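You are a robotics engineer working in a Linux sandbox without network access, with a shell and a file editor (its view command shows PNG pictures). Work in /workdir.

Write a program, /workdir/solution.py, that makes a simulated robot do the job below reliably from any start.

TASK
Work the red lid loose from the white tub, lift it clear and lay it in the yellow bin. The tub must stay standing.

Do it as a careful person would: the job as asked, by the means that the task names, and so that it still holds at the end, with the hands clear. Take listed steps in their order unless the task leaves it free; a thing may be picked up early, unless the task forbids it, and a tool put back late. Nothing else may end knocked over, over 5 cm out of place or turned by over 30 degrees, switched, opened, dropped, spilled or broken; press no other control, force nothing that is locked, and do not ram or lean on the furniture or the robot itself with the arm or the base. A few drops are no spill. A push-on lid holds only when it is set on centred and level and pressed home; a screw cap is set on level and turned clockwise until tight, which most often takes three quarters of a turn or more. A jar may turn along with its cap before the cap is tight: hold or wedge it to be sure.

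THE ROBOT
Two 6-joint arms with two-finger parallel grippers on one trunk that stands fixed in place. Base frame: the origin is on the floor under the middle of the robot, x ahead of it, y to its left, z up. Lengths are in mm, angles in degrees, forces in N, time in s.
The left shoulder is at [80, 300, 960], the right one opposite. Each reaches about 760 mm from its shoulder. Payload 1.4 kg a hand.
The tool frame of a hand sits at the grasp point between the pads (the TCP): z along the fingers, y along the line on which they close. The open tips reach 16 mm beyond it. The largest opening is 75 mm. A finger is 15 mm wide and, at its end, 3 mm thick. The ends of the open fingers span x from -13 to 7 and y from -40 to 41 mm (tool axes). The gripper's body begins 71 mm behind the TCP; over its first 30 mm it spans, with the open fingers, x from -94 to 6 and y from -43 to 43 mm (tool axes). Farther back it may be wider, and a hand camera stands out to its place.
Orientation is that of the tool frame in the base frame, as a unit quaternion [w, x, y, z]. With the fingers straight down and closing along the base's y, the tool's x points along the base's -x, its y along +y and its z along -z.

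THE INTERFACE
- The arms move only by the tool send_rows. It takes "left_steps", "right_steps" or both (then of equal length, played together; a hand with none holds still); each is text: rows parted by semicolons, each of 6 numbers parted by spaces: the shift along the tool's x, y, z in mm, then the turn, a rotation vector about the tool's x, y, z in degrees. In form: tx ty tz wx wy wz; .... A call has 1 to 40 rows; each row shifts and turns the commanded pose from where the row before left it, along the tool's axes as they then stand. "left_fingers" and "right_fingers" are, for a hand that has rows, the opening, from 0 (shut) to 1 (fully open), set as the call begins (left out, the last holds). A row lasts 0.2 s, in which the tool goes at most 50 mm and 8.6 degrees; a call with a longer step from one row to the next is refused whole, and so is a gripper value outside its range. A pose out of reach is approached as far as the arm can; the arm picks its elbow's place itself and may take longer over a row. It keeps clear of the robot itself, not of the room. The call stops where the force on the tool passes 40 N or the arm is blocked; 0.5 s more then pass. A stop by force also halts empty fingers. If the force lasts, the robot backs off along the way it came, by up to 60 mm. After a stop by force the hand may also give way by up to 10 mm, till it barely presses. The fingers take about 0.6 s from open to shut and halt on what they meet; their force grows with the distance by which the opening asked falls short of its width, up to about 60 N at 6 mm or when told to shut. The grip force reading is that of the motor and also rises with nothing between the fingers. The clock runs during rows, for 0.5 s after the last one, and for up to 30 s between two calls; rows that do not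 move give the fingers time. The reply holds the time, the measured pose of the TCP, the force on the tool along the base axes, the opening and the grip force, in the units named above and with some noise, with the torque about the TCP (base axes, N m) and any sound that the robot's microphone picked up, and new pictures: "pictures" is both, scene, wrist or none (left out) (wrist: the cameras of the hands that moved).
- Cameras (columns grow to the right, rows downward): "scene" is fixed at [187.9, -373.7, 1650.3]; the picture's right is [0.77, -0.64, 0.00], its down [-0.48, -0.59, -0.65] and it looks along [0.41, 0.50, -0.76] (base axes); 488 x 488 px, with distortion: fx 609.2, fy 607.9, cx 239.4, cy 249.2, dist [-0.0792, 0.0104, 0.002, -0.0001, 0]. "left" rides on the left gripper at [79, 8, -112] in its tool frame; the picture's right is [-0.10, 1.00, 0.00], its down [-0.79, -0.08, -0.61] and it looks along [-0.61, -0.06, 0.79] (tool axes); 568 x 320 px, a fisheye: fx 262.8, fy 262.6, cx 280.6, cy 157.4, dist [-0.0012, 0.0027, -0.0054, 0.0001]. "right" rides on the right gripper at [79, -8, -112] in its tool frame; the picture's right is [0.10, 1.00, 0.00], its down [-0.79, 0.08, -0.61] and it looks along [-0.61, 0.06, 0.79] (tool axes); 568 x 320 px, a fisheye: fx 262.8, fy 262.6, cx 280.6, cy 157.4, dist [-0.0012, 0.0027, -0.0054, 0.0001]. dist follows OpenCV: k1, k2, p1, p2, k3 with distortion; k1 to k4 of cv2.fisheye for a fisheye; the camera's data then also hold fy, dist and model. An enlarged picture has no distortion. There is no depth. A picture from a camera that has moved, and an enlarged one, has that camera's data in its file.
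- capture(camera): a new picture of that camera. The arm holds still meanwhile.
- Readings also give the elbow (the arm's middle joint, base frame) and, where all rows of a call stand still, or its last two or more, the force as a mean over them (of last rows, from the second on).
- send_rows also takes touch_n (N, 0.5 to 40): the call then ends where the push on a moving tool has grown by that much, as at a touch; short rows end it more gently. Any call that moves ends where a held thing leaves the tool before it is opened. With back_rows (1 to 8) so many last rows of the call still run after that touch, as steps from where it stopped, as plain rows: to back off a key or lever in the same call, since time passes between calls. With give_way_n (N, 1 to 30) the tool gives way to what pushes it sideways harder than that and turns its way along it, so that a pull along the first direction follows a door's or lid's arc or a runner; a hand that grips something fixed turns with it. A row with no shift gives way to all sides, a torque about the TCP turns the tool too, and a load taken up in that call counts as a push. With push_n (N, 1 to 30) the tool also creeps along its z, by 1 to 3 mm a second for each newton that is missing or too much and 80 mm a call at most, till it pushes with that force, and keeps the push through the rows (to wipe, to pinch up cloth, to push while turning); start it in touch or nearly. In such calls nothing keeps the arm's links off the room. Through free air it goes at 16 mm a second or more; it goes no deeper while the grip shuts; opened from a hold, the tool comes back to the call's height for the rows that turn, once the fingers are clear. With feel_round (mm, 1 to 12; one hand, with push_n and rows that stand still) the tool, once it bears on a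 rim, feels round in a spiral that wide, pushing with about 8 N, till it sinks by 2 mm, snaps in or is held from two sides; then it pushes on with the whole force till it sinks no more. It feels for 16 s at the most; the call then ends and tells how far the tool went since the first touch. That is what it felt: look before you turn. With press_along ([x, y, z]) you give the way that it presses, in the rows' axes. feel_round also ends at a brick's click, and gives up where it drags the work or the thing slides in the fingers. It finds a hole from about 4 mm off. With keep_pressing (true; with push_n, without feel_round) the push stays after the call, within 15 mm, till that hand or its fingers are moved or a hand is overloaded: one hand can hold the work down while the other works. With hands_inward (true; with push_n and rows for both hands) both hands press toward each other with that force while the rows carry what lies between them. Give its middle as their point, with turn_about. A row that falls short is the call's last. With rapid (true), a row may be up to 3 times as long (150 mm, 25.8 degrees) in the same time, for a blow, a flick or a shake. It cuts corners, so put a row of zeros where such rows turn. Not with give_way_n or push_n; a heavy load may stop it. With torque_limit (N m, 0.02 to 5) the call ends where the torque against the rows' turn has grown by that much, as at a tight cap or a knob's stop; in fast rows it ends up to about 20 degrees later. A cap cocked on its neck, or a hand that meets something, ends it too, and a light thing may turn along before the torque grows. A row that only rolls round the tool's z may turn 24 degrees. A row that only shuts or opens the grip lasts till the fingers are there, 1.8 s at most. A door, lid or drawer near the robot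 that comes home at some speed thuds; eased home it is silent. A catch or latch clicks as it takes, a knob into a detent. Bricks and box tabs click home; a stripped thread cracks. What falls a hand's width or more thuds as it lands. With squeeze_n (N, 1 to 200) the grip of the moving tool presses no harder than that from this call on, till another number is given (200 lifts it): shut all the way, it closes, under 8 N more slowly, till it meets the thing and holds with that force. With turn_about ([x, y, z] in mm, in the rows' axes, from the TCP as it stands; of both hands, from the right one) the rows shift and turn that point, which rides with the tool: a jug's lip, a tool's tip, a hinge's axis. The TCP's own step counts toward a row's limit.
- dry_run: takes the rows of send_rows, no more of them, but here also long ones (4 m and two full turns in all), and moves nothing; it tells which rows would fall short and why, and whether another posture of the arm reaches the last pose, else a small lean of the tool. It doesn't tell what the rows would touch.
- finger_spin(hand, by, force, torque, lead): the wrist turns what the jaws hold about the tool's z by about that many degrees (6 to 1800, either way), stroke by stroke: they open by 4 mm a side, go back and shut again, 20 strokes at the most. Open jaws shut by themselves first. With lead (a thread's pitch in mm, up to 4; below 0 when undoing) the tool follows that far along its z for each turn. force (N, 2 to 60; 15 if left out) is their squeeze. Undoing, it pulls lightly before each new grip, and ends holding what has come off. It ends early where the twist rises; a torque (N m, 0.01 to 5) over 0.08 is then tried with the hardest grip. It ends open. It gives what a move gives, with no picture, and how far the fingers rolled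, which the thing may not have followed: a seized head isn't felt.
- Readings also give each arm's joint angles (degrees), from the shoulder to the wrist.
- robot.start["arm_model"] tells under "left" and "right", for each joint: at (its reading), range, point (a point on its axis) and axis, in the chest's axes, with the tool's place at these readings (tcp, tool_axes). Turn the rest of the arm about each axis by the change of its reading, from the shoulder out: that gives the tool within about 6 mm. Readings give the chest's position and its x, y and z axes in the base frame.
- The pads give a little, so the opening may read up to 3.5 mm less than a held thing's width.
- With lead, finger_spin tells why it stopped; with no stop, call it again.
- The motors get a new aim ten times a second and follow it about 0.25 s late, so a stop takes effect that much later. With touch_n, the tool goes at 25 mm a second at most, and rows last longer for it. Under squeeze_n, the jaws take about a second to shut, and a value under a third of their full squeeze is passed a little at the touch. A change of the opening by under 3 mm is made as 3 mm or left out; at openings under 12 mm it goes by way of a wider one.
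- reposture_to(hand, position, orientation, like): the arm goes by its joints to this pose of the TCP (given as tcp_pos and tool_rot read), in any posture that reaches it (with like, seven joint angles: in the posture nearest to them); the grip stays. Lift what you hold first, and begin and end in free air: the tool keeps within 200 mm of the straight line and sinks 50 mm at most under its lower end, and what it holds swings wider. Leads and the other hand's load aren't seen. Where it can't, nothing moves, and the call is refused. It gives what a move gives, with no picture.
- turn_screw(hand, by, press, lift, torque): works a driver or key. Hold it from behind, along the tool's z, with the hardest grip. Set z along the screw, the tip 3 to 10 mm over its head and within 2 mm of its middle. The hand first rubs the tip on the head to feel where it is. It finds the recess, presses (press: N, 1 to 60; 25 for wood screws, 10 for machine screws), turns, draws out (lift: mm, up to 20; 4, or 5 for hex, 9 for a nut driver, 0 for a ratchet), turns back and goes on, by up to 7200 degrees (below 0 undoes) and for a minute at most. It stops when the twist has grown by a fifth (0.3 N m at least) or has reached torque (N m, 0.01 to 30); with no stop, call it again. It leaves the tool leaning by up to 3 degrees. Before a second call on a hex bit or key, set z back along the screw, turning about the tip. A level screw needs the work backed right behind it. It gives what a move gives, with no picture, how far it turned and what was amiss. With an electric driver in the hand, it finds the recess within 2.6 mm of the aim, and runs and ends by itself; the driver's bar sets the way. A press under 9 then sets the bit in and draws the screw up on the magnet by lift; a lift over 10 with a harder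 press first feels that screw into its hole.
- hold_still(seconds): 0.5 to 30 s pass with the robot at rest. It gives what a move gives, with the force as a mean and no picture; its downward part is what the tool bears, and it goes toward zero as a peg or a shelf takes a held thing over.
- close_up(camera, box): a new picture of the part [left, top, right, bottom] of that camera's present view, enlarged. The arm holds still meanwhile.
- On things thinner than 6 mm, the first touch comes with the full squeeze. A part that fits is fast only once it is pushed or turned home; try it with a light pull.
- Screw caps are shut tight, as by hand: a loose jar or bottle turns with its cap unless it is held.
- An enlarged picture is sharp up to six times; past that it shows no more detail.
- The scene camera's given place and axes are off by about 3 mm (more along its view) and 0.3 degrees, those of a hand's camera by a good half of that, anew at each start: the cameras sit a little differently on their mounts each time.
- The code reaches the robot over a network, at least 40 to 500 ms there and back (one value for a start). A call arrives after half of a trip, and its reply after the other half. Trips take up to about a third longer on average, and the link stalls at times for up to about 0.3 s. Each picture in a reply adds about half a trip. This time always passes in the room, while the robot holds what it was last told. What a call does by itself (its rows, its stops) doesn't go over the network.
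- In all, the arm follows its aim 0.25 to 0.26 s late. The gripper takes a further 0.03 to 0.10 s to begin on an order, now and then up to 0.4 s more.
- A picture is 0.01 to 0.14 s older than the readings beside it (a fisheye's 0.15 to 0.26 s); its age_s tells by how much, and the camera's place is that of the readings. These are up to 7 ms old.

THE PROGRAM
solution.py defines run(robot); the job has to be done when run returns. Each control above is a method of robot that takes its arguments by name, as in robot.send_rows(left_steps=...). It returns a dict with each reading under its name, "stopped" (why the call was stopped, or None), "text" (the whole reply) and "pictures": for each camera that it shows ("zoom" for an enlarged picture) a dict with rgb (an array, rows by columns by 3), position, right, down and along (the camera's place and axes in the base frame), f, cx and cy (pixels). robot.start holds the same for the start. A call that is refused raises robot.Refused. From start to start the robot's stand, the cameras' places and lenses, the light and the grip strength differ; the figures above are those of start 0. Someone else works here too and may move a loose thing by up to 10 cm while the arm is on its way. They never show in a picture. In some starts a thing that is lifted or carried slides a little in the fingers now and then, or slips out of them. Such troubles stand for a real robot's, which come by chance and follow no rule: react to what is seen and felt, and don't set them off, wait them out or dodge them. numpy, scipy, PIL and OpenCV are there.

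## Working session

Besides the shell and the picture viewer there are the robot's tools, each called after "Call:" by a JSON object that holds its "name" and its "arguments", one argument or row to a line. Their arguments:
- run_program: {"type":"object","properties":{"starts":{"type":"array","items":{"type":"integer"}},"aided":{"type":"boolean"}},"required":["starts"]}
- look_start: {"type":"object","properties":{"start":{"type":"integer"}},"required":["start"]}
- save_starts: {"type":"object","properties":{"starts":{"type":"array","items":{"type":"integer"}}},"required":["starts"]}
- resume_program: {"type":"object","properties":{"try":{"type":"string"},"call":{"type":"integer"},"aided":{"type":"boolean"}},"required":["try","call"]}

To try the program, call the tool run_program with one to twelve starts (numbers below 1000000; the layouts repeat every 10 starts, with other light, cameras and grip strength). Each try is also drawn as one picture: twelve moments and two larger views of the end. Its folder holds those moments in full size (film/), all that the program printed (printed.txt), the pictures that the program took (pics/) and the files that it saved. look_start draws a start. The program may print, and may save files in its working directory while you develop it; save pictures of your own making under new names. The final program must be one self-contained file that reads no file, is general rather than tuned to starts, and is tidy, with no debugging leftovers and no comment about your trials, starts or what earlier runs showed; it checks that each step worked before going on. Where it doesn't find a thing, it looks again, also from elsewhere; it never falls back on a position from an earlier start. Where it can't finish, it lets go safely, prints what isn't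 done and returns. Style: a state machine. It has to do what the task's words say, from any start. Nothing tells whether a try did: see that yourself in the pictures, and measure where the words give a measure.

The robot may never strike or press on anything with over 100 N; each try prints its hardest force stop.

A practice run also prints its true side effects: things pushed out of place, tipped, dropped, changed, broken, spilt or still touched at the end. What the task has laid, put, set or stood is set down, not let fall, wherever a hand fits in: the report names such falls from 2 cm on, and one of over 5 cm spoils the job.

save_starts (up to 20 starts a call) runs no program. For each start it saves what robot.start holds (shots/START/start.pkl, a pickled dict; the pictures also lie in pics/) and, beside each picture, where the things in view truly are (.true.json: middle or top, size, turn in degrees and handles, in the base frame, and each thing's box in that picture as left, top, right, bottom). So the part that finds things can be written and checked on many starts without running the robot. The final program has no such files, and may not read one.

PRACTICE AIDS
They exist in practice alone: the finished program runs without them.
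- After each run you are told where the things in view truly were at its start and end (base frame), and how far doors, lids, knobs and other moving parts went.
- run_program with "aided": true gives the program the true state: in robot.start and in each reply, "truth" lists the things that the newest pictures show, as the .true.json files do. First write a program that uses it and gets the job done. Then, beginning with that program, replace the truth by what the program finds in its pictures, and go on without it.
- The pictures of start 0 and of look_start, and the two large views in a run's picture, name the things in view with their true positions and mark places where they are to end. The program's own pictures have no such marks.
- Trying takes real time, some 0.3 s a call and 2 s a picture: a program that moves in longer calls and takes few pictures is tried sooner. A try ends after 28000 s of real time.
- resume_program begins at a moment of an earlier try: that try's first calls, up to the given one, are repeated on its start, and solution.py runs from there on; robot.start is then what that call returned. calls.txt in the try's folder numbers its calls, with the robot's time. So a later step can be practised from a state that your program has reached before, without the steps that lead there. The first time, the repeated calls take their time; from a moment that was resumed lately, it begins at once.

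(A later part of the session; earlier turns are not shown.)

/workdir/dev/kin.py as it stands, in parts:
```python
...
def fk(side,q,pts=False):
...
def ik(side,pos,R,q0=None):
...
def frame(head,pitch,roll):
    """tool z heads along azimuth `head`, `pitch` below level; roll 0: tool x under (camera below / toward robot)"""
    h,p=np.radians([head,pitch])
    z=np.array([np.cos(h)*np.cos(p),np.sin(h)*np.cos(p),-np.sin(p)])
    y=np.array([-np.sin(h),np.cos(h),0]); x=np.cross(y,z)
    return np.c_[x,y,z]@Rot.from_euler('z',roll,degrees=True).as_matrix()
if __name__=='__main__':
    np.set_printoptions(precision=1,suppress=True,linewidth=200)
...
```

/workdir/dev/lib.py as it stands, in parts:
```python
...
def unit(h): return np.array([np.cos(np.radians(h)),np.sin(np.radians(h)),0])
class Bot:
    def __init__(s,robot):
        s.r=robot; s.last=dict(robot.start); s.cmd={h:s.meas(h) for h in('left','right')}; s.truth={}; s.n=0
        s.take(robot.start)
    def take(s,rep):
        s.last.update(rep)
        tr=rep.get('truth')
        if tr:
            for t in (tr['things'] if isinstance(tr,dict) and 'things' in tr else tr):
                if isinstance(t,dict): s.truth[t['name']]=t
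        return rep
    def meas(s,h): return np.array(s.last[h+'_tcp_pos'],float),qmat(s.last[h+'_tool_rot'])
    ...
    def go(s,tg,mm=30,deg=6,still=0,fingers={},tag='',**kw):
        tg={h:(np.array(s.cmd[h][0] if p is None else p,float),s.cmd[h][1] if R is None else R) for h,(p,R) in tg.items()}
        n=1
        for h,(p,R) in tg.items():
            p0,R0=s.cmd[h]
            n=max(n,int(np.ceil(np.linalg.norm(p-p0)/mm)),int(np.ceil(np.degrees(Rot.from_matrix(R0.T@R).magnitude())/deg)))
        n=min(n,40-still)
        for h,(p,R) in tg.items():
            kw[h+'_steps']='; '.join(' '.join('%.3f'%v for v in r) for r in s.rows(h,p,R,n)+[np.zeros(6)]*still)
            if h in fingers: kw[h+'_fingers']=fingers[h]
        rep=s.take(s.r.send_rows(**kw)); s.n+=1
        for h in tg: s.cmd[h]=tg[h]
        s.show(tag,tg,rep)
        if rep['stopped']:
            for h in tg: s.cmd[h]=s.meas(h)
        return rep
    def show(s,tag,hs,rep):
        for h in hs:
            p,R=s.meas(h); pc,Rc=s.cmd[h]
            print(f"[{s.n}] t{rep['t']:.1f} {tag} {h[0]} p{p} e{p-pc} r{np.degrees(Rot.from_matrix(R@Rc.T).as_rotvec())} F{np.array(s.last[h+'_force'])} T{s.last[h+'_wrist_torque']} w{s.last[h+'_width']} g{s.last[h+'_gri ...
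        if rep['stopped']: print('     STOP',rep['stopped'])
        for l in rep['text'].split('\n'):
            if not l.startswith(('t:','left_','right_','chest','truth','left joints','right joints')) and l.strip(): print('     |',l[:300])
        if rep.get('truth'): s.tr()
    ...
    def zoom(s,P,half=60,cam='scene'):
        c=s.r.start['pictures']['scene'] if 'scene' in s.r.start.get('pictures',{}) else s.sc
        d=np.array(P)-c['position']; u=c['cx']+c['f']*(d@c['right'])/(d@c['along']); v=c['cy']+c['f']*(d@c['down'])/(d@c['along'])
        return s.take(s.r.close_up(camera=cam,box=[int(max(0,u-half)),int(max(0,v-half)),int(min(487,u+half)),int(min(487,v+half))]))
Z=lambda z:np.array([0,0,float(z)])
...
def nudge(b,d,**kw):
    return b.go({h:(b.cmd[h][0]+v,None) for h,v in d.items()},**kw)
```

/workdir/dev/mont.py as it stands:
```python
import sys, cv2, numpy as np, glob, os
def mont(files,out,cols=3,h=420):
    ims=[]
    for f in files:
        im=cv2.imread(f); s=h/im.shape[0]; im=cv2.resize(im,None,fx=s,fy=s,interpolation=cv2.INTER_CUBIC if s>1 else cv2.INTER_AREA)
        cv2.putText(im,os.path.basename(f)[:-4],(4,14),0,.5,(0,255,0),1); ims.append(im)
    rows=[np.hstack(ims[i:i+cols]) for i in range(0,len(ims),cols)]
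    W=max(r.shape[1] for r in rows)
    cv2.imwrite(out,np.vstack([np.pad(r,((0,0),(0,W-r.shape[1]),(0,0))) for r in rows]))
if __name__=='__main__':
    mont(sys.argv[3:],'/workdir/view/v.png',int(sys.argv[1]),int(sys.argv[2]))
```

View /workdir/view/v.png

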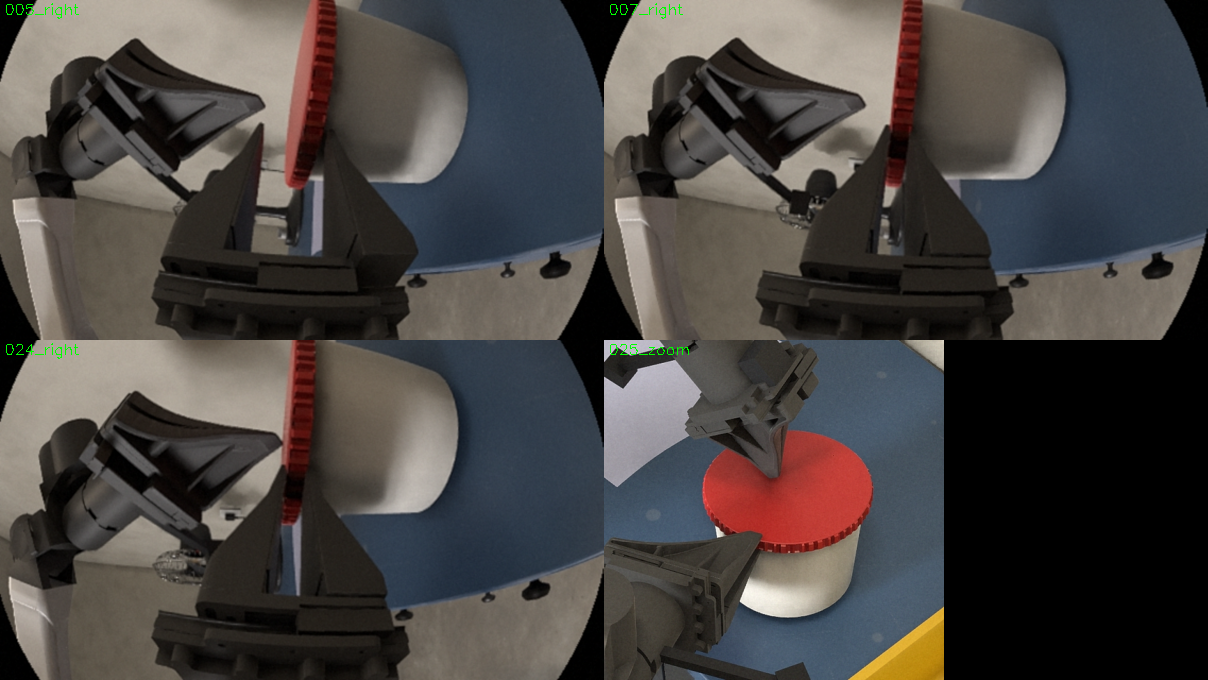

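```bash
cd /workdir/dev; cat > stiff.py <<'E'
import re, numpy as np
from kin import *
np.set_printoptions(precision=2,suppress=True,linewidth=200)
idx=[0,1,3,4,5,6]
def jac(side,q):
    p,R=fk(side,q); J=[]
    for i in idx:
        q2=q.copy(); q2[i]+=.01; p2,R2=fk(side,q2)
        J.append(np.r_[(p2-p)/1000,Rot.from_matrix(R2@R.T).as_rotvec()]/np.radians(.01))
    return np.array(J).T
if __name__=='__main__':
  for run,Rs in [('005_start0',{'l':frame(-65,55,0),'r':frame(30,0,-90)}),('003_start0',{'l':frame(-45,0,-90)})]:
    for l in open(f'../runs/{run}/printed.txt'):
        m=re.match(r'\[(\d+)\] t\S+ (\S+) (\w) p\[(.*?)\] e\[(.*?)\] r\[(.*?)\] F\[(.*?)\] T\[(.*?)\]',l)
        if not m or int(m[1])<4: continue
        if run[2]=='5' and m[3]=='l': continue
        side={'l':'left','r':'right'}[m[3]]; p,e,r,F,T=[np.array(m[i].replace(',',' ').split(),float) for i in range(4,9)]
        Rc=Rs[m[3]]; R=Rot.from_rotvec(np.radians(r)).as_matrix()@Rc
        q,_=ik(side,p,R); qc,_=ik(side,p-e,Rc,q)
        print(m[1],m[2],side,'dq',(q-qc)[idx],'tau',jac(side,q).T@np.r_[F,T])
E
python3 stiff.py
```

```text
4 in right dq [ 0.3  -3.04  2.16  0.37  0.4   0.5 ] tau [-0.1  -1.48 -0.16 -0.71  0.32 -0.07]
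5 shut right dq [ 0.32 -2.52  2.06 -0.03  0.42  0.28] tau [-0.05 -1.17  0.06 -0.54  0.33 -0.07]
10 lift right dq [-0.26 -1.22  1.62 -0.84  0.55  2.05] tau [-0.23  1.66  0.61  0.4  -0.05  0.51]
11 lift right dq [-0.31 -0.85  1.32  0.36  0.58  2.07] tau [-0.58  2.39  0.4   0.78 -0.22  0.55]
12 lift right dq [-0.37 -0.47  1.32  1.08  0.5   1.94] tau [-0.36  2.15  0.11  0.67 -0.31  0.5 ]
13 lift right dq [-0.4  -0.18  1.28  2.06  0.44  2.03] tau [-0.49  3.43  1.11  1.21 -0.26  0.55]
14 lift right dq [-0.4   0.23  1.08  2.85  0.63  2.06] tau [-0.47  3.28  0.6   1.16 -0.42  0.49]
15 lift right dq [-0.51  0.11  1.38  3.95  0.69  2.08] tau [-0.55  3.81  1.1   1.38 -0.38  0.48]
16 lift right dq [-0.56  0.36  1.48  4.6   0.73  2.09] tau [-0.68  3.74  1.18  1.36 -0.29  0.48]
17 lift right dq [-0.58  0.71  1.59  5.04  0.79  2.04] tau [-0.88  3.58  1.09  1.27 -0.25  0.44]
4 pre left dq [-0.22 -0.69  0.16  0.   -0.62 -0.11] tau [ 0.27 -1.24 -0.39 -0.49 -0.29  0.1 ]
5 in88 left dq [-0.29 -0.75  0.17 -0.04 -0.59 -0.11] tau [-0.07 -1.42 -0.4  -0.56 -0.27  0.1 ]
6 in83 left dq [-0.18 -0.7   0.17  0.02 -0.48  0.02] tau [ 0.15 -1.1  -0.08 -0.47 -0.4   0.11]
7 in80 left dq [-0.15 -0.79  0.39 -0.11 -0.45  0.01] tau [ 0.19 -1.17  0.06 -0.5  -0.53  0.14]
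8 in77 left dq [-0.04 -0.74  0.31 -0.07 -0.34  0.01] tau [-0.27 -1.16 -0.18 -0.47 -0.33  0.11]
9 shut left dq [-0.01 -0.74  0.26 -1.14 -0.01  0.44] tau [ 0.46 -1.61 -0.41 -0.57 -0.37  0.24]
10 lift1 left dq [ 0.02  0.23  0.03 -1.98  0.13  0.44] tau [-0.48  0.2  -0.04  0.06  0.16 -0.03]
11 lift2 left dq [-0.01  1.01 -0.41 -1.8  -0.01  0.58] tau [-0.52  1.26  0.57  0.41  0.16 -0.15]
12 lift3 left dq [ 0.03  1.21 -0.43 -0.77  0.03  0.42] tau [-0.73  1.65  0.45  0.63  0.42 -0.15]
13 lift4 left dq [-0.02  1.29 -0.19 -0.1  -0.02  0.27] tau [-0.68  1.89  0.49  0.7   0.46 -0.17]
14 lift5 left dq [ 0.01  1.32 -0.27 -0.05  0.01  0.27] tau [-0.6   2.03  0.76  0.73  0.38 -0.19]
15 lift6 left dq [-0.03  1.13 -0.2   0.08 -0.03  0.27] tau [-0.78  1.69  0.51  0.6   0.44 -0.18]
16 lift7 left dq [-0.    1.2  -0.17  0.18 -0.    0.27] tau [-0.39  1.72  0.22  0.61  0.54 -0.18]
17 lift8 left dq [-0.07  1.28 -0.16  0.1   0.03  0.41] tau [-0.56  1.58  0.5   0.56  0.38 -0.16]
```

```bash
cd /workdir/dev; cat >> lib.py <<'E'
from scipy.optimize import least_squares
IDX=[0,1,3,4,5,6]; KP=np.array([80,80,80,10,10,10.])
def fk(m,q,jac=False):
    R=np.eye(3); t=np.zeros(3); A=[];P=[]
    for i in IDX:
        a=np.array(m['axis'][i]); a=a/np.linalg.norm(a); p=np.array(m['point'][i])
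        A.append(R@a); P.append(R@p+t)
        Ri=Rot.from_rotvec(a*np.radians(q[i]-m['at'][i])).as_matrix()
        t=t+R@(p-Ri@p); R=R@Ri
    pos=R@np.array(m['tcp'])+t
    RR=Rot.from_matrix(R@np.array(m['tool_axes']).T).as_matrix()
    if jac: return np.array([np.r_[np.cross(a,pos-p)/1000,a] for a,p in zip(A,P)]).T
    return pos+[0,0,960],RR
def loaded(b,h,p,R,F,at=(0,0,16)):
    """command that makes the tool push with F while resting at p,R"""
    m=b.r.start['arm_model'][h] if 'arm_model' in b.r.start else b.am[h]; q=np.array(b.last[h+'_joint angles'],float)
    J=fk(m,q,True); w=np.r_[F,np.cross(R@np.array(at)/1000,F)]
    q2=q.copy(); q2[IDX]+=np.degrees(J.T@w/KP)
    p0,R0=fk(m,q); p1,R1=fk(m,q2)
    return p+p1-p0,R1@R0.T@R
E
cat > e5.py <<'E'
def run(robot):
    b=Bot(robot)
    T=np.array(b.truth['stock tub']['centre']); T[2]=800
    b.go({'left':([400,300,1000],None),'right':([400,-300,1000],None)},tag='up')
    RL=frame(-68,0,-110); ul=unit(-92)
    RR=frame(60,0,-90); ur=unit(60)
    tipL=RL@np.array([6,0,16.])
    b.go({'left':(T-ul*130+Z(190),RL),'right':(T-ur*120+Z(190),RR)},tag='pre',fingers={'right':.45,'left':0})
    b.go({'left':(T-ul*90-tipL+Z(78),RL),'right':(T-ur*100+Z(101),RR)},tag='pre',mm=15)
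    print(robot.dry_run(left_steps='0 0 0 0 0 0')['text'])
    nudge(b,{'right':ur*22},mm=3,tag='in',pictures='wrist')
    b.go({'right':(None,None)},fingers={'right':0},still=6,tag='shut',pictures='wrist')
    T=np.array(b.truth['stock tub']['centre']); T[2]=800
    b.go({'left':(T-ul*66-tipL+Z(78),RL)},tag='touch',mm=3,pictures='wrist')
    base={h:b.meas(h) for h in('left','right')}
    base['right']=(base['right'][0]-Z(3),base['right'][1])
    d=unit(74)
    for N in (5,10,15):
        b.go({'left':loaded(b,'left',*base['left'],-d*N),'right':loaded(b,'right',*base['right'],d*N-Z(N*.3))},mm=4,deg=1.5,still=2,tag='N%d'%N)
    b.take(robot.capture(camera='left'))
    for w in (12,16,20,24,28,32,36):
        rep=b.go({'left':(None,None)},fingers={'left':w/75},still=3,tag='w%d'%w,pictures='wrist' if w in(16,24,36) else 'none')
    b.take(robot.capture(camera='right'))
    b.zoom(T+Z(60),90)
E
cat lib.py e5.py > ../solution.py
```

```text
(no output)
```

Call:
{"name": "run_program", "arguments": {
  "starts": [0],
  "aided": true
}}

```text
start 0: the program ran to its end; ended at 35 s after 20 calls; force stops 0; side effects: none; picture: runs/006_start0/film.png
truly, at the start (base frame, mm): stock tub middle [600.0, 100.0, 850.0], turned 90.0 degrees; dispatch bin middle [640.0, -170.0, 840.0], turned 90.0 degrees; stock tub lid middle [600.0, 100.0, 898.0], turned 90.0 degrees; cut lining piece middle [659.0, 411.0, 800.0], its own corners [[805.0, 264.0, 800.0], [786.0, 564.0, 800.0], [523.0, 554.0, 800.0], [541.0, 254.0, 800.0]], 100% lying open; top thread cupboard drawer middle [621.0, 350.0, 630.0], slid to 0.0 (shut 0.0, open 308.0); impulse sealer cord middle [698.0, -552.0, 895.0]
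truly, at the end (base frame, mm): stock tub middle [600.0, 100.0, 850.0], turned 90.0 degrees; dispatch bin middle [640.0, -170.0, 840.0], turned 90.0 degrees; stock tub lid middle [600.0, 100.0, 898.0], turned 90.0 degrees; cut lining piece middle [659.0, 411.0, 800.0], its own corners [[805.0, 264.0, 800.0], [786.0, 564.0, 800.0], [523.0, 554.0, 800.0], [541.0, 254.0, 800.0]], 100% lying open; top thread cupboard drawer middle [621.0, 350.0, 630.0], slid to 0.0 (shut 0.0, open 308.0)
truly, parts that move: top thread cupboard drawer slides from 0 (shut) to 308 (open) mm: 0 at the start, 0 to 0 on the way, 0 at the end; desk fan speed dial turns from 0 (shut) to 120 (open) degrees: 0 at the start, 0 to 0 on the way, 0 at the end
 mm and 4.0 degrees)
[3] t5.8 pre l p[450.3 393.  952.5] e[-152.1  186.1   76.6] r[ 78.7   0.3 -27.4] F[ 1.7 -0.8  1.1] T[0.03, 0.02, 0.05] w0.0 g46.3
[3] t5.8 pre r p[ 403.7 -163.9  969.6] e[-146.3 -177.3   68.6] r[ 23.7  89.6 -89.5] F[-0.3 -1.1  2. ] T[0.0, 0.08, 0.1] w33.3 g0.0
every row is in reach
[4] t8.5 in r p[ 411.5 -162.1  949.4] e[-149.5 -194.6   48.4] r[ 24.   89.6 -89.5] F[0.4 1.1 1.6] T[0.07, 0.08, 0.0] w33.3 g0.1
[5] t11.0 shut r p[ 411.7 -162.6  948.7] e[-149.3 -195.1   47.7] r[ 24.1  89.5 -89.5] F[-0.6  0.3  1.8] T[-0.01, 0.03, -0.01] w0.0 g42.3
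[6] t13.7 touch l p[441.  390.8 924.2] e[-160.5  207.9   48.3] r[ 77.8   1.3 -28.4] F[6.3 2.2 1.1] T[0.07, 0.03, 0.0] w0.0 g46.5
[7] t16.6 N5 l p[415.1 400.2 985.7] e[-14.2  35.   56.2] r[23.8 -3.2 -7.3] F[5.6 1.7 2.2] T[-0.03, -0.07, -0.01] w0.0 g46.2
[7] t16.6 N5 r p[ 404.1 -170.3  997.8] e[-17.7 -35.5  50.6] r[  0.1  23.1 -22.7] F[-1.5 -0.1 -0.1] T[-0.03, -0.01, 0.06] w0.0 g42.9
     | right hand out of reach, approached as far as the arm can: row 10 (row 10: joint 4 at its end (1 is at the shoulder); short by 6.0 mm and 3.0 degrees)
[8] t19.4 N10 l p[400.7 384.7 974.4] e[-17.9  41.   47.4] r[24.6 -2.7 -8. ] F[5.  1.9 1.5] T[0.04, 0.03, -0.01] w0.0 g46.4
[8] t19.4 N10 r p[ 421.5 -154.9  986.2] e[-12.8 -42.8  43.8] r[  0.   23.6 -23.1] F[-0.2 -0.6  0.4] T[-0.07, -0.01, 0.07] w0.0 g42.6
[9] t22.0 N15 l p[387.5 363.7 973.8] e[-20.   41.2  37.3] r[24.6 -3.1 -7.7] F[5.  1.9 2. ] T[0.02, 0.02, -0.05] w0.0 g45.5
[9] t22.0 N15 r p[ 440.  -133.4  988.7] e[ -0.4 -47.3  39.4] r[  0.4  23.3 -23.4] F[ 1.3 -0.2  0.5] T[-0.03, 0.02, -0.05] w0.0 g42.2
[10] t24.2 w12 l p[387.5 363.5 973.8] e[-20.   41.   37.3] r[24.6 -3.  -7.8] F[5.  1.8 1.1] T[0.02, 0.0, -0.04] w12.0 g0.0
[11] t25.8 w16 l p[387.5 363.4 973.8] e[-20.   40.9  37.3] r[24.6 -3.  -7.8] F[4.4 2.6 0.5] T[0.0, 0.07, -0.01] w16.1 g0.3
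[12] t27.7 w20 l p[386.6 363.3 973.7] e[-20.9  40.8  37.2] r[24.6 -2.9 -7.8] F[3.9 0.3 0.5] T[0.05, 0.02, -0.01] w19.9 g0.0
[13] t29.3 w24 l p[386.5 363.3 973.7] e[-21.   40.8  37.2] r[24.6 -2.9 -7.8] F[ 1.9  0.5 -0.3] T[0.06, -0.02, -0.03] w24.0 g0.1
[14] t31.1 w28 l p[386.5 363.3 973.7] e[-21.   40.8  37.2] r[24.6 -2.9 -7.8] F[1.6 0.6 0.2] T[0.08, -0.01, -0.02] w28.1 g0.0
[15] t32.7 w32 l p[386.5 363.2 973.8] e[-21.   40.7  37.3] r[24.6 -2.9 -7.8] F[ 3.3  0.2 -0.1] T[0.03, -0.03, -0.02] w31.9 g0.1
[16] t34.3 w36 l p[386.5 363.2 973.8] e[-21.   40.7  37.3] r[24.6 -2.9 -7.8] F[3.5 0.3 0.1] T[0.02, -0.05, -0.04] w36.0 g0.1
```

```bash
cd /workdir/dev; cat >> lib.py <<'E'
def ik(m,pos,R,q0):
    q=np.array(q0,float); lo,hi=np.array(m['range'])[IDX].T
    for i in range(60):
        p,RR=fk(m,q); e=np.r_[(pos-p)/1000,Rot.from_matrix(R@RR.T).as_rotvec()*.2]
        if np.linalg.norm(e)<1e-5: break
        J=fk(m,q,True); J[3:]*=.2
        dq=np.degrees(J.T@np.linalg.solve(J@J.T+1e-5*np.eye(6),e))
        q[IDX]=np.clip(q[IDX]+dq*min(1,15/np.abs(dq).max()),lo+1,hi-1)
    return q,np.linalg.norm(e)*1000
def travel(b,tg,fingers={},tag='travel',step=5,**kw):
    Q={}
    for h,(p,R) in tg.items():
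        m=b.am[h]; q0,_=ik(m,*b.cmd[h],b.last[h+'_joint angles']); q1,e=ik(m,np.array(p,float),R,q0)
        if e>1: print('IK FAIL',h,e,q1)
        Q[h]=(q0,q1)
    n=int(np.ceil(max(np.abs(a-c).max() for a,c in Q.values())/step))
    while True:
        rows={}
        for h,(q0,q1) in Q.items():
            P=[b.cmd[h]]+[fk(b.am[h],q0+(q1-q0)*k/n) for k in range(1,n+1)]
            rows[h]=np.array([np.r_[a[1].T@(c[0]-a[0]),np.degrees(Rot.from_matrix(a[1].T@c[1]).as_rotvec())] for a,c in zip(P,P[1:])])
        if all(np.linalg.norm(r[:,:3],axis=1).max()<40 and np.linalg.norm(r[:,3:],axis=1).max()<8 for r in rows.values()): break
        n+=1
    for h in tg:
        kw[h+'_steps']='; '.join(' '.join('%.3f'%v for v in r) for r in rows[h])
        if h in fingers: kw[h+'_fingers']=fingers[h]
    rep=b.take(b.r.send_rows(**kw)); b.n+=1
    for h in tg: b.cmd[h]=fk(b.am[h],Q[h][1])
    b.show(tag,tg,rep)
    if 'out of reach' in rep['text']: raise RuntimeError('short')
    return rep
E
python3 - <<'E'
s=open('lib.py').read()
s=s.replace("s.truth={}; s.n=0","s.truth={}; s.n=0; s.am=robot.start.get('arm_model') or pickle.load(open('/workdir/shots/0/start.pkl','rb'))['arm_model']")
s=s.replace("b.r.start['arm_model'][h] if 'arm_model' in b.r.start else b.am[h]","b.am[h]")
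s=s.replace("""        if rep['stopped']:
            for h in tg""","""        if 'out of reach' in rep['text']: raise RuntimeError('short')
        if rep['stopped']:
            for h in tg""")
open('lib.py','w').write(s)
s=open('e5.py').read()
s=s.replace("""    b.go({'left':([400,300,1000],None),'right':([400,-300,1000],None)},tag='up')
""","""    b.go({'left':([400,300,980],None),'right':([400,-300,980],None)},tag='up')
""")
s=s.replace("b.go({'left':(T-ul*130+Z(190),RL),'right':(T-ur*120+Z(190),RR)},tag='pre'","travel(b,{'left':(T-ul*130+Z(170),RL),'right':(T-ur*130+Z(170),RR)},tag='pre'")
s=s.replace("    print(robot.dry_run(left_steps='0 0 0 0 0 0')['text'])\n","")
open('e5.py','w').write(s)
E
cat > t1.py <<'E'
from lib import *
am=pickle.load(open('/workdir/shots/0/start.pkl','rb'))['arm_model']
for T in ([600,100,800],[650,150,800],[650,50,800]):
  T=np.array(T,float)
  for h,R,u in(('left',frame(-68,0,-110),unit(-92)),('right',frame(60,0,-90),unit(60))):
    m=am[h]; q0,_=ik(m,np.array([400,300 if h=='left' else -300,980.]),frame(0,90,0),m['at'])
    q1,e=ik(m,T-u*130+Z(170),R,q0); print(h,q0,q1,round(e,1), ik(m,T-u*80+Z(85),R,q1))
    print('   ',[tuple(fk(m,q0+(q1-q0)*k/5)[0].round().astype(int).tolist()) for k in range(6)])
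E
python3 t1.py; cat lib.py e5.py > ../solution.py
```

```text
left [ 0.  25.3  0.  73.6 81.2 90.   0. ] [-10.8  59.2   0.   78.5 -47.6  11.2 110. ] 0.0 (array([ -5.5,  70.5,   0. ,  78.2, -58.8,  16.5, 110. ]), np.float64(0.0005848515265910704))
    [(400, 300, 980), (506, 256, 940), (592, 227, 939), (638, 215, 958), (639, 218, 975), (605, 230, 970)]
right [-0.  25.3  0.  73.6 81.1 90.  -0. ] [ 25.1  35.    0.  123.7 -68.6  55.1 -90. ] 0.0 (array([ 28.9,  56.1,   0. , 109.5, -75.5,  58.9, -90. ]), np.float64(0.005227357466981178))
    [(400, -300, 980), (483, -256, 922), (550, -198, 892), (587, -131, 893), (584, -65, 922), (535, -13, 970)]
left [ 0.  25.3  0.  73.6 81.2 90.   0. ] [-14.7  74.9   0.   46.  -30.9   7.3 110. ] 0.0 (array([ -9.9,  83.3,   0. ,  49.1, -42.4,  12.1, 110. ]), np.float64(4.124635078825696e-05))
    [(400, 300, 980), (519, 260, 948), (618, 240, 952), (674, 241, 972), (683, 256, 984), (655, 280, 970)]
right [-0.  25.3  0.  73.6 81.1 90.  -0. ] [ 28.1  44.5   0.  104.2 -58.7  58.1 -90. ] 0.0 (array([ 31.1,  64.6,   0. ,  87.3, -62. ,  61.1, -90. ]), np.float64(0.003126371952953454))
    [(400, -300, 980), (492, -253, 926), (568, -187, 899), (617, -110, 901), (624, -30, 928), (585, 37, 970)]
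left [ 0.  25.3  0.  73.6 81.2 90.   0. ] [ -5.4 117.    0.    3.   87.   13.2 117. ] 521.5 (array([ -0.3, 117. ,   0. ,   3. ,  87. ,  21.1, 114.5]), np.float64(488.1058010805497))
    [(400, 300, 980), (454, 246, 929), (501, 204, 877), (539, 178, 821), (559, 170, 760), (556, 175, 695)]
right [-0.  25.3  0.  73.6 81.1 90.  -0. ] [ 16.   39.    0.  115.5 -64.5  46.  -90. ] 0.0 (array([ 20.3,  58.8,   0. , 102. , -70.8,  50.3, -90. ]), np.float64(0.002171769422182342))
    [(400, -300, 980), (488, -264, 924), (562, -218, 896), (611, -164, 899), (621, -110, 927), (585, -63, 970)]
```

```bash
cd /workdir/dev; cat >> lib.py <<'E'
def hpr(R):
    z=R[:,2]; p=np.degrees(np.arcsin(np.clip(-z[2],-1,1))); h=np.degrees(np.arctan2(z[1],z[0])) if p<85 else 0.
    D=frame(h,p,0).T@R
    return np.array([h,p,np.degrees(np.arctan2(D[1,0],D[0,0]))])
def track(m,poses,q):
    worst=0; Q=[]
    for p,R in poses:
        q,e=ik(m,p,R,q); worst=max(worst,e); Q.append(q)
    return np.array(Q),worst
def curve(p0,R0,p1,R1,n):
    a0,a1=hpr(R0),hpr(R1)
    return [(p0+(p1-p0)*k/n,frame(*(a0+(a1-a0)*k/n))) for k in range(1,n+1)]
def travel(b,tg,fingers={},tag='travel',**kw):
    n=2
    while True:
        rows={}; PP={}
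        for h,(p,R) in tg.items():
            P=PP[h]=[b.cmd[h]]+curve(*b.cmd[h],np.array(p,float),R,n)
            rows[h]=np.array([np.r_[a[1].T@(c[0]-a[0]),np.degrees(Rot.from_matrix(a[1].T@c[1]).as_rotvec())] for a,c in zip(P,P[1:])])
        if all(np.linalg.norm(r[:,:3],axis=1).max()<35 and np.linalg.norm(r[:,3:],axis=1).max()<7 for r in rows.values()): break
        n+=1
    for h in tg:
        Q,e=track(b.am[h],PP[h],b.last[h+'_joint angles'])
        if e>1: print('IK FAIL',h,e)
        kw[h+'_steps']='; '.join(' '.join('%.3f'%v for v in r) for r in rows[h])
        if h in fingers: kw[h+'_fingers']=fingers[h]
    rep=b.take(b.r.send_rows(**kw)); b.n+=1
    for h in tg: b.cmd[h]=PP[h][-1]
    b.show(tag,tg,rep)
    if 'out of reach' in rep['text']: raise RuntimeError('short')
    return rep
E
cat > t1.py <<'E'
from lib import *
am=pickle.load(open('/workdir/shots/0/start.pkl','rb'))['arm_model']
for T in ([600,100,800],[650,150,800],[650,50,800]):
  T=np.array(T,float)
  for h,a,u in(('left',(-68,0,-110),unit(-92)),('right',(60,0,-90),unit(60))):
    m=am[h]; q=m['at']; p,R=fk(m,q)
    for p1,R1 in [(np.array([400,300 if h=='left' else -300,960.]),frame(0,90,0)),(T-u*150+Z(170)-[30,0,0],frame(a[0]*.6,25,a[2]*.8)),(T-u*120+Z(130),frame(*a)),(T-u*80+Z(85),frame(*a))]:
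        Q,e=track(m,curve(p,R,p1,R1,15),q); q=Q[-1]; p,R=p1,R1
        print(h,q,round(e,1),Q.min(0)[[3,4,5,6]],Q.max(0)[[3,4,5,6]])
E
python3 t1.py
```

```text
left [ 0.  25.1  0.  78.4 76.5 90.   0. ] 0.0 [78.4 60.7 90.  -0. ] [92.7 76.5 90.   0. ]
left [-10.7  29.3   0.   98.9  -1.3  44.8  60. ] 0.0 [80.  -1.3 44.8  3.2] [100.3  72.2  89.8  60. ]
left [ -9.8  64.4   0.   78.4 -52.9  12.2 110. ] 0.0 [ 78.4 -52.9  12.2  61.3] [ 98.6  -3.6  42.4 110. ]
left [ -5.5  70.5   0.   78.2 -58.8  16.5 110. ] 0.0 [ 78.2 -58.8  12.5 110. ] [ 78.7 -53.3  16.5 110. ]
right [-0.  25.   0.  78.5 76.5 90.  -0. ] 0.0 [78.5 60.4 90.  -0.5] [92.9 76.5 90.  -0. ]
right [ 36.7  14.    0.  121.4 -20.4  90.7 -71.7] 0.0 [ 81.6 -20.4  90.1 -71.7] [121.4  71.8  93.7  -3.7]
right [ 25.9  43.7   0.  121.1 -74.8  55.9 -90. ] 0.0 [121.1 -74.8  55.9 -90. ] [127.1 -24.3  88.6 -73.8]
right [ 28.9  56.1   0.  109.5 -75.5  58.9 -90. ] 0.0 [109.5 -75.6  56.1 -90. ] [120.4 -74.9  58.9 -90. ]
left [ 0.  25.1  0.  78.4 76.5 90.   0. ] 0.0 [78.4 60.7 90.  -0. ] [92.7 76.5 90.   0. ]
left [-15.3  42.3   0.   76.6  10.9  41.2  55.8] 0.0 [76.6 10.9 41.2  2.7] [86.4 72.6 89.8 55.8]
left [-13.8  79.2   0.   46.6 -35.8   8.2 110. ] 0.0 [ 46.6 -35.8   8.2  57.1] [ 76.    9.3  38.8 110. ]
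left [ -9.9  83.3   0.   49.1 -42.4  12.1 110. ] 0.0 [ 46.9 -42.4   8.5 110. ] [ 49.1 -36.3  12.1 110. ]
right [-0.  25.   0.  78.5 76.5 90.  -0. ] 0.0 [78.5 60.4 90.  -0.5] [92.9 76.5 90.  -0. ]
right [ 38.1  27.5   0.  102.2 -14.7  91.9 -71.1] 0.0 [ 80.4 -14.7  90.1 -71.1] [102.4  72.1  95.   -3.2]
right [ 28.7  52.1   0.  101.2 -63.3  58.7 -90. ] 0.0 [101.2 -63.3  58.7 -90. ] [107.9 -18.4  89.9 -73.2]
right [ 31.1  64.6   0.   87.3 -62.   61.1 -90. ] 0.0 [ 87.3 -63.3  58.9 -90. ] [100.4 -62.   61.1 -90. ]
left [ 0.  25.1  0.  78.4 76.5 90.   0. ] 0.0 [78.4 60.7 90.  -0. ] [92.7 76.5 90.   0. ]
left [-3.7 37.9  0.  85.8 -0.5 50.5 65.4] 0.0 [78.8 -0.5 50.5  3.7] [90.3 72.6 89.8 65.4]
left [ -4.   74.3   0.   57.1 -41.3  18.  110. ] 0.0 [ 57.1 -41.3  18.   66.8] [ 85.4  -2.8  48.2 110. ]
left [  0.   80.7   0.   54.9 -45.6  22.  110. ] 0.0 [ 54.9 -45.6  18.3 110. ] [ 57.1 -41.7  22.  110. ]
right [-0.  25.   0.  78.5 76.5 90.  -0. ] 0.0 [78.5 60.4 90.  -0.5] [92.9 76.5 90.  -0. ]
right [ 26.2  17.2   0.  117.  -18.9  81.1 -76.2] 0.0 [ 80.6 -18.9  81.1 -76.2] [117.   72.1  90.5  -4.2]
right [ 16.9  47.    0.  113.  -70.1  46.9 -90. ] 0.0 [113.  -70.1  46.9 -90.3] [121.  -22.6  79.  -78. ]
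right [ 20.3  58.8   0.  102.  -70.8  50.3 -90. ] 0.0 [102.  -70.9  47.1 -90. ] [112.4 -70.2  50.3 -90. ]
```

```bash
cd /workdir/dev; cat > e5.py <<'E'
def run(robot):
    b=Bot(robot)
    T=np.array(b.truth['stock tub']['centre']); T[2]=800
    b.go({'left':([400,300,960],None),'right':([400,-300,960],None)},tag='up')
    RL=frame(-68,0,-107); ul=unit(-92)
    RR=frame(60,0,-90); ur=unit(60)
    tipL=RL@np.array([6,0,16.])
    travel(b,{'left':(T-ul*150+[-30,0,170],frame(-41,25,-85)),'right':(T-ur*150+[-30,0,170],frame(36,25,-72))},fingers={'right':.45,'left':0})
    travel(b,{'left':(T-ul*110+Z(130),RL),'right':(T-ur*120+Z(130),RR)})
    b.go({'left':(T-ul*90-tipL+Z(78),RL),'right':(T-ur*100+Z(99),RR)},tag='pre',mm=10)
    nudge(b,{'right':ur*22},mm=3,tag='in',pictures='wrist')
    b.go({'right':(None,None)},fingers={'right':0},still=6,tag='shut',pictures='wrist')
    T=np.array(b.truth['stock tub']['centre']); T[2]=800
    b.go({'left':(T-ul*66-tipL+Z(78),RL)},tag='touch',mm=3,pictures='wrist')
    base={h:b.meas(h) for h in('left','right')}
    base['right']=(base['right'][0]-Z(3),base['right'][1])
    d=unit(74)
    for N in (5,10,15):
        b.go({'left':loaded(b,'left',*base['left'],-d*N),'right':loaded(b,'right',*base['right'],d*N-Z(N*.3))},mm=4,deg=1.5,still=2,tag='N%d'%N)
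        for h in base: print('      moved',h,b.meas(h)[0]-base[h][0],np.degrees(Rot.from_matrix(b.meas(h)[1]@base[h][1].T).as_rotvec()))
    b.take(robot.capture(camera='left'))
    for w in (12,16,20,24,28,32,36):
        rep=b.go({'left':(None,None)},fingers={'left':w/75},still=3,tag='w%d'%w,pictures='wrist' if w in(16,24,36) else 'none')
    b.take(robot.capture(camera='right'))
    b.zoom(T+Z(60),90)
E
cat lib.py e5.py > ../solution.py
```

```text
(no output)
```

Call:
{"name": "run_program", "arguments": {
  "starts": [0],
  "aided": true
}}

```text
start 0: the program ran to its end; ended at 39 s after 20 calls; force stops 0; side effects: stock tub is still touched; stock tub/cap is still touched; picture: runs/007_start0/film.png
truly, at the start (base frame, mm): stock tub middle [600.0, 100.0, 850.0], turned 90.0 degrees; dispatch bin middle [640.0, -170.0, 840.0], turned 90.0 degrees; stock tub lid middle [600.0, 100.0, 898.0], turned 90.0 degrees; cut lining piece middle [659.0, 411.0, 800.0], its own corners [[805.0, 264.0, 800.0], [786.0, 564.0, 800.0], [523.0, 554.0, 800.0], [541.0, 254.0, 800.0]], 100% lying open; top thread cupboard drawer middle [621.0, 350.0, 630.0], slid to 0.0 (shut 0.0, open 308.0); impulse sealer cord middle [698.0, -552.0, 895.0]
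truly, at the end (base frame, mm): stock tub middle [602.0, 104.0, 853.0], turned 92.0 degrees; stock tub lid middle [602.0, 106.0, 906.0], turned 90.0 degrees; dispatch bin middle [640.0, -170.0, 840.0], turned 90.0 degrees; cut lining piece middle [659.0, 411.0, 800.0], its own corners [[805.0, 264.0, 800.0], [786.0, 564.0, 800.0], [523.0, 554.0, 800.0], [541.0, 254.0, 800.0]], 100% lying open; top thread cupboard drawer middle [621.0, 350.0, 630.0], slid to 0.0 (shut 0.0, open 308.0)
truly, parts that move: top thread cupboard drawer slides from 0 (shut) to 308 (open) mm: 0 at the start, 0 to 0 on the way, 0 at the end
] t20.0 N5 r p[558.8  33.8 905.4] e[ 12.2 -14.4  16.5] r[ 1.3 -2.5 -3.5] F[-2.4 -4.6  3.4] T[0.03, 0.12, -0.05] w10.0 g60.2
          tub [604. 105. 852.] tilt 2 yaw 90.0  lid [602. 106. 900.] tilt 2 yaw 90.0 
      moved left [-1.6 -3.5  0.1] [-0.  -0.  -0.7]
      moved right [-1.7  2.7  2.7] [0.2 0.1 0.4]
[9] t22.6 N10 l p[601.9 183.6 879.9] e[21.3 32.6  3.4] r[-0.1  0.2  7.4] F[2.1 8.3 0.7] T[0.0, 0.01, 0.14] w0.0 g46.1
[9] t22.6 N10 r p[557.8  35.4 904.7] e[ 26.3 -28.5  29.4] r[ 2.4 -4.9 -7.1] F[-3.7 -8.2  4.2] T[0.08, 0.18, -0.11] w10.0 g60.3
          tub [603. 105. 852.] tilt 2 yaw 90.0  lid [602. 106. 900.] tilt 2 yaw 90.0 
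      moved left [-2.9 -5.6 -0.3] [-0.   0.1 -1. ]
      moved right [-2.7  4.3  2. ] [0.3 0.3 0.6]
[10] t25.2 N15 l p[601.5 181.9 879.8] e[34.  48.3  5. ] r[-0.   0.  11.4] F[ 2.5 12.5  0.6] T[0.03, 0.02, 0.15] w0.0 g46.3
[10] t25.2 N15 r p[556.7  36.6 904.3] e[ 41.2 -41.7  41.9] r[  3.6  -7.3 -10.5] F[ -4.8 -12.7   5. ] T[0.18, 0.09, -0.13] w10.0 g60.4
      moved left [-3.3 -7.3 -0.4] [-0.  -0.  -1.2]
      moved right [-3.8  5.5  1.6] [0.4 0.6 0.9]
[11] t27.4 w12 l p[601.6 182.  882.8] e[34.1 48.4  8. ] r[-0.1 -0.6 11.5] F[ 2.8 11.9  0.2] T[0.05, 0.03, 0.18] w11.8 g0.1
          tub [603. 105. 852.] tilt 2 yaw 91.0  lid [602. 106. 899.] tilt 2 yaw 91.0 
[12] t29.2 w16 l p[602.4 182.  883.8] e[34.9 48.4  9. ] r[-0.3 -0.5 11.6] F[ 3.6 11.4  1. ] T[-0.02, -0.02, 0.16] w14.8 g0.0
[13] t30.9 w20 l p[601.9 182.3 882.1] e[34.4 48.7  7.3] r[-0.  -0.8 11.6] F[ 4.6 12.3  0.1] T[-0.01, -0.02, 0.16] w19.3 g0.1
          tub [603. 105. 852.] tilt 2 yaw 91.0  lid [602. 106. 899.] tilt 2 yaw 90.0 
[14] t32.7 w24 l p[601.6 182.4 882.4] e[34.1 48.8  7.6] r[-0.1 -0.9 11.5] F[ 3.8 12.7  0.3] T[0.16, 0.07, 0.15] w24.1 g0.0
     | heard: pop
          tub [602. 105. 852.] tilt 2 yaw 91.0  lid [602. 106. 901.] tilt 2 yaw 90.0 
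[15] t34.5 w28 l p[602.  182.3 883. ] e[34.5 48.7  8.2] r[ 0.2 -1.1 11.4] F[ 5.7 12.1 -0.7] T[0.03, -0.04, 0.14] w27.8 g0.1
          tub [602. 105. 852.] tilt 2 yaw 91.0  lid [602. 106. 903.] tilt 2 yaw 90.0 
[16] t36.3 w32 l p[601.  182.5 883.6] e[33.5 48.9  8.8] r[-0.3 -0.9 11.4] F[ 2.4 11.9  0.2] T[0.03, -0.08, 0.16] w31.2 g0.1
          tub [602. 104. 852.] tilt 3 yaw 91.0  lid [602. 106. 905.] tilt 3 yaw 90.0 
[17] t38.1 w36 l p[601.  182.4 883.9] e[33.5 48.8  9.1] r[-0.2 -1.  11.3] F[ 2.1 12.2  0.8] T[0.05, -0.09, 0.16] w35.7 g0.1
          tub [602. 104. 853.] tilt 3 yaw 92.0  lid [602. 106. 906.] tilt 4 yaw 90.0
```

```bash
cd /workdir/runs/007_start0/pics; head -19 ../printed.txt | tail -12; python3 /workdir/dev/mont.py 3 340 $(ls *_left.png | tail -n +2) $(ls *_right.png | tail -n +2) *_zoom.png
```

```text
[4] t10.2 pre l p[602.7 208.8 880. ] e[0.2 1.9 3.8] r[0.1 0.1 0.1] F[-5.5 -0.4  4.4] T[0.01, 0.08, 0.03] w0.0 g45.9
[4] t10.2 pre r p[549.2  11.1 900.2] e[-0.8 -2.3  1.2] r[0.  0.4 0.4] F[-3.8 -2.3  4.4] T[-0.01, 0.07, 0.02] w33.3 g0.0
[5] t12.6 in r p[560.6  30.6 905.4] e[-0.4 -1.9  6.4] r[ 0.4 -0.6  0.3] F[-4.  -3.   3.1] T[0.02, -0.05, 0.06] w33.3 g0.1
          tub [602. 103. 850.] tilt 0 yaw 90.0  lid [602. 103. 898.] tilt 0 yaw 90.0 
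[6] t15.1 shut r p[560.5  30.9 905.5] e[-0.5 -1.6  6.5] r[ 0.4 -0.6  0.3] F[-1.7 -1.3  2.3] T[0.06, 0.15, 0.03] w10.0 g60.1
          tub [604. 104. 852.] tilt 2 yaw 90.0  lid [602. 104. 900.] tilt 2 yaw 90.0 
[7] t17.4 touch l p[604.8 189.2 880.2] e[-0.8  2.3  4. ] r[ 0.1 -0.1 -0.3] F[-4.8  0.1  2.6] T[0.02, 0.02, -0.08] w0.0 g46.1
          tub [604. 104. 852.] tilt 2 yaw 90.0  lid [602. 105. 900.] tilt 2 yaw 90.0 
[8] t20.0 N5 l p[603.2 185.7 880.3] e[10.2 16.2  2. ] r[-0.1 -0.   3.6] F[-1.9  3.2  0.3] T[0.0, -0.06, 0.1] w0.0 g45.6
[8] t20.0 N5 r p[558.8  33.8 905.4] e[ 12.2 -14.4  16.5] r[ 1.3 -2.5 -3.5] F[-2.4 -4.6  3.4] T[0.03, 0.12, -0.05] w10.0 g60.2
          tub [604. 105. 852.] tilt 2 yaw 90.0  lid [602. 106. 900.] tilt 2 yaw 90.0 
      moved left [-1.6 -3.5  0.1] [-0.  -0.  -0.7]
```

View /workdir/view/v.png

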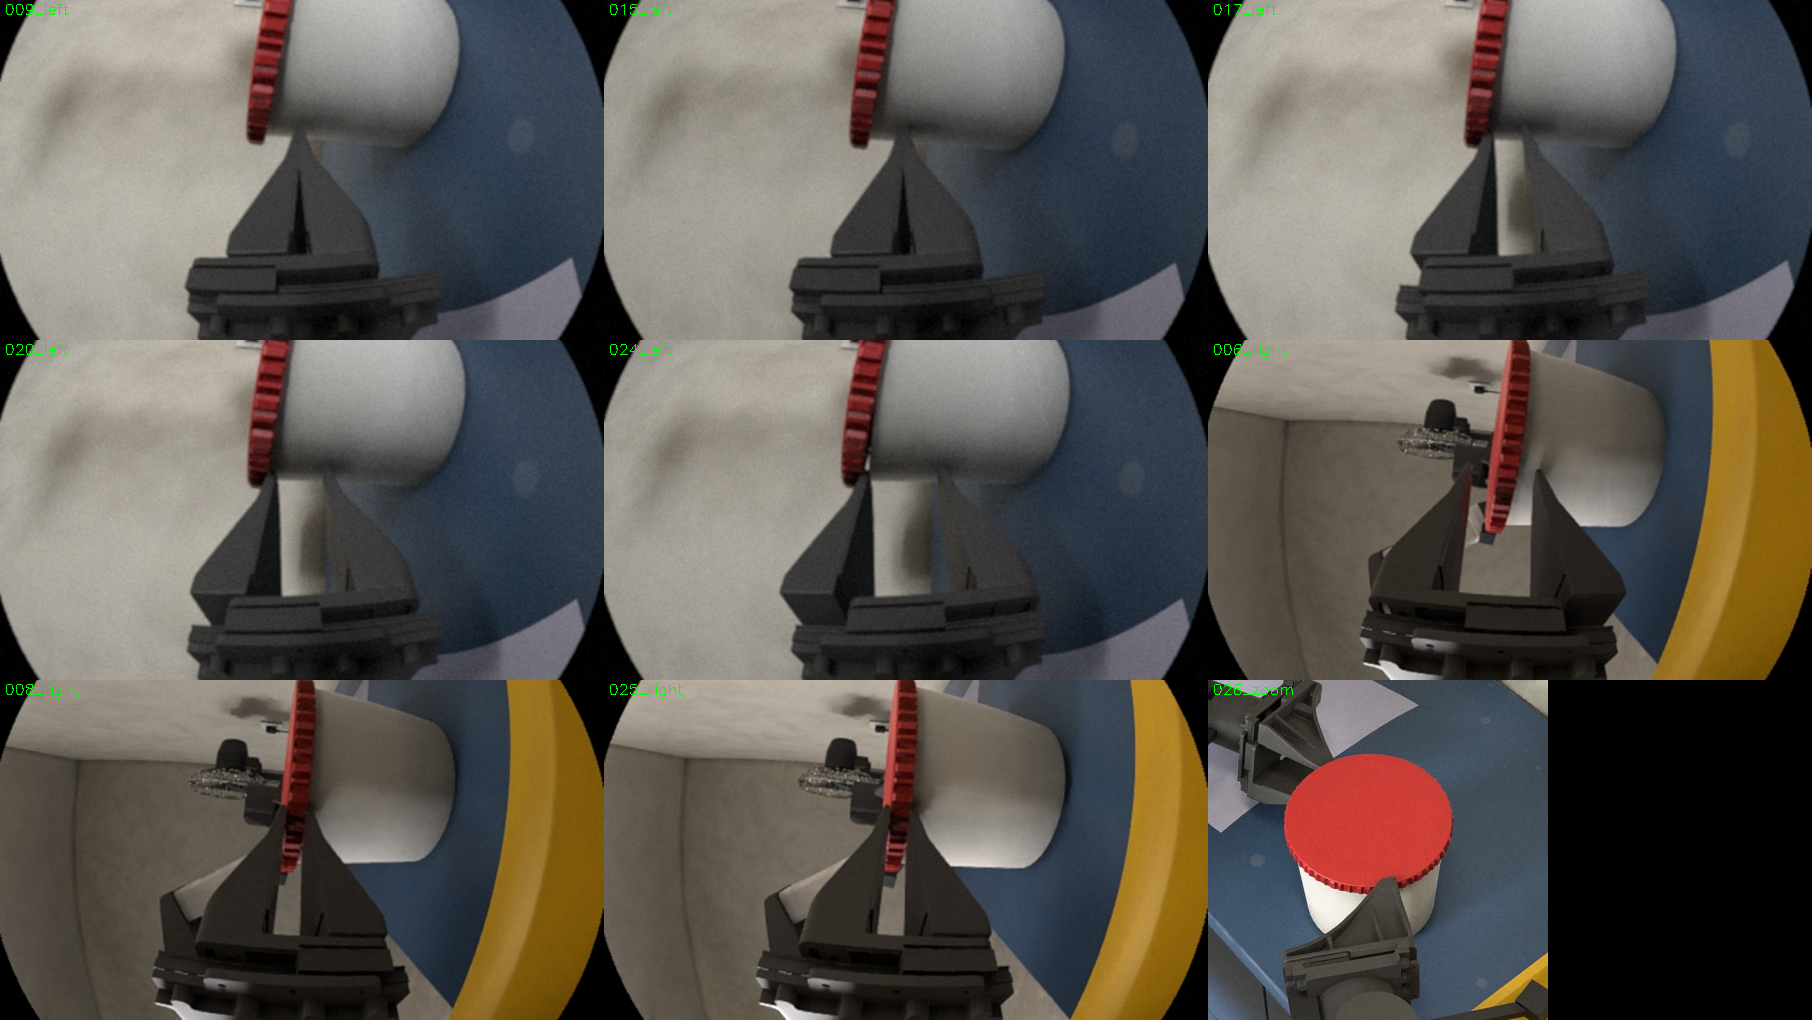

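```bash
cd /workdir/dev; cat > e6.py <<'E'
def run(robot):
    b=Bot(robot)
    T=np.array(b.truth['stock tub']['centre']); T[2]=800
    B=np.array(b.truth['dispatch bin']['centre']); B[2]=800
    b.go({'left':([400,300,960],None),'right':([400,-300,960],None)},tag='up')
    RL=frame(-68,0,-107); ul=unit(-92)
    RR=frame(60,0,-90); ur=unit(60)
    tipL=RL@np.array([6,0,16.])
    travel(b,{'left':(T-ul*150+[-30,0,170],frame(-41,25,-85)),'right':(T-ur*150+[-30,0,170],frame(36,25,-72))},fingers={'right':.6,'left':0},pictures='both')
    travel(b,{'left':(T-ul*110+Z(130),RL),'right':(T-ur*120+Z(130)+RR[:,0]*15,RR)},pictures='both')
    b.go({'left':(T-ul*90-tipL+Z(78),RL),'right':(T-ur*100+Z(99),RR)},tag='pre',mm=10,fingers={'right':.45},pictures='wrist')
    nudge(b,{'right':ur*22},mm=3,tag='in',pictures='wrist')
    b.go({'right':(None,None)},fingers={'right':0},still=6,tag='shut',pictures='wrist')
    T=np.array(b.truth['stock tub']['centre']); T[2]=800
    b.go({'left':(T-ul*66-tipL+Z(78),RL)},tag='touch',mm=3,pictures='wrist')
    base={h:b.meas(h) for h in('left','right')}
    base['right']=(base['right'][0]-Z(3),base['right'][1])
    d=unit(74); popped=False; w=12
    for N in (5,7,9,11,13,15,18):
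        b.go({'left':loaded(b,'left',*base['left'],-d*N),'right':loaded(b,'right',*base['right'],d*N-Z(N*.3))},mm=4,deg=1.5,still=2,tag='N%d'%N)
        for k in range(4 if N==5 else 2):
            w+=4
            rep=b.go({'left':(None,None)},fingers={'left':w/75},still=2,tag='w%d'%w)
            if 'pop' in rep['text']: popped=True; break
        if popped or w>56: break
    b.go({'left':(None,None)},fingers={'left':(w+8)/75},still=2,tag='more',pictures='wrist')
    b.go({'left':base['left'],'right':(base['right'][0]+Z(8),base['right'][1])},mm=5,deg=2,tag='unload',pictures='wrist')
    nudge(b,{'right':Z(45),'left':-ul*10},mm=4,tag='lift',pictures='both')
    nudge(b,{'left':-ul*60+Z(40)},tag='away')
    R=frame(5,33,-90); u=unit(5)
    travel(b,{'right':(B-u*50+Z(200),R)},pictures='both')
    b.zoom(B+Z(40),110)
    b.go({'right':(B-u*50+Z(140),R)},mm=10,pictures='both')
    b.go({'right':(B-u*50+Z(90),R)},mm=5,pictures='both')
    b.go({'right':(None,None)},fingers={'right':.4},still=3,tag='open',pictures='both')
    nudge(b,{'right':-R[:,2]*60},mm=10,tag='back',pictures='both')
    nudge(b,{'right':Z(60)},tag='back',pictures='both')
    b.zoom(B+Z(40),110)
E
cat lib.py e6.py > ../solution.py
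```

```text
(no output)
```

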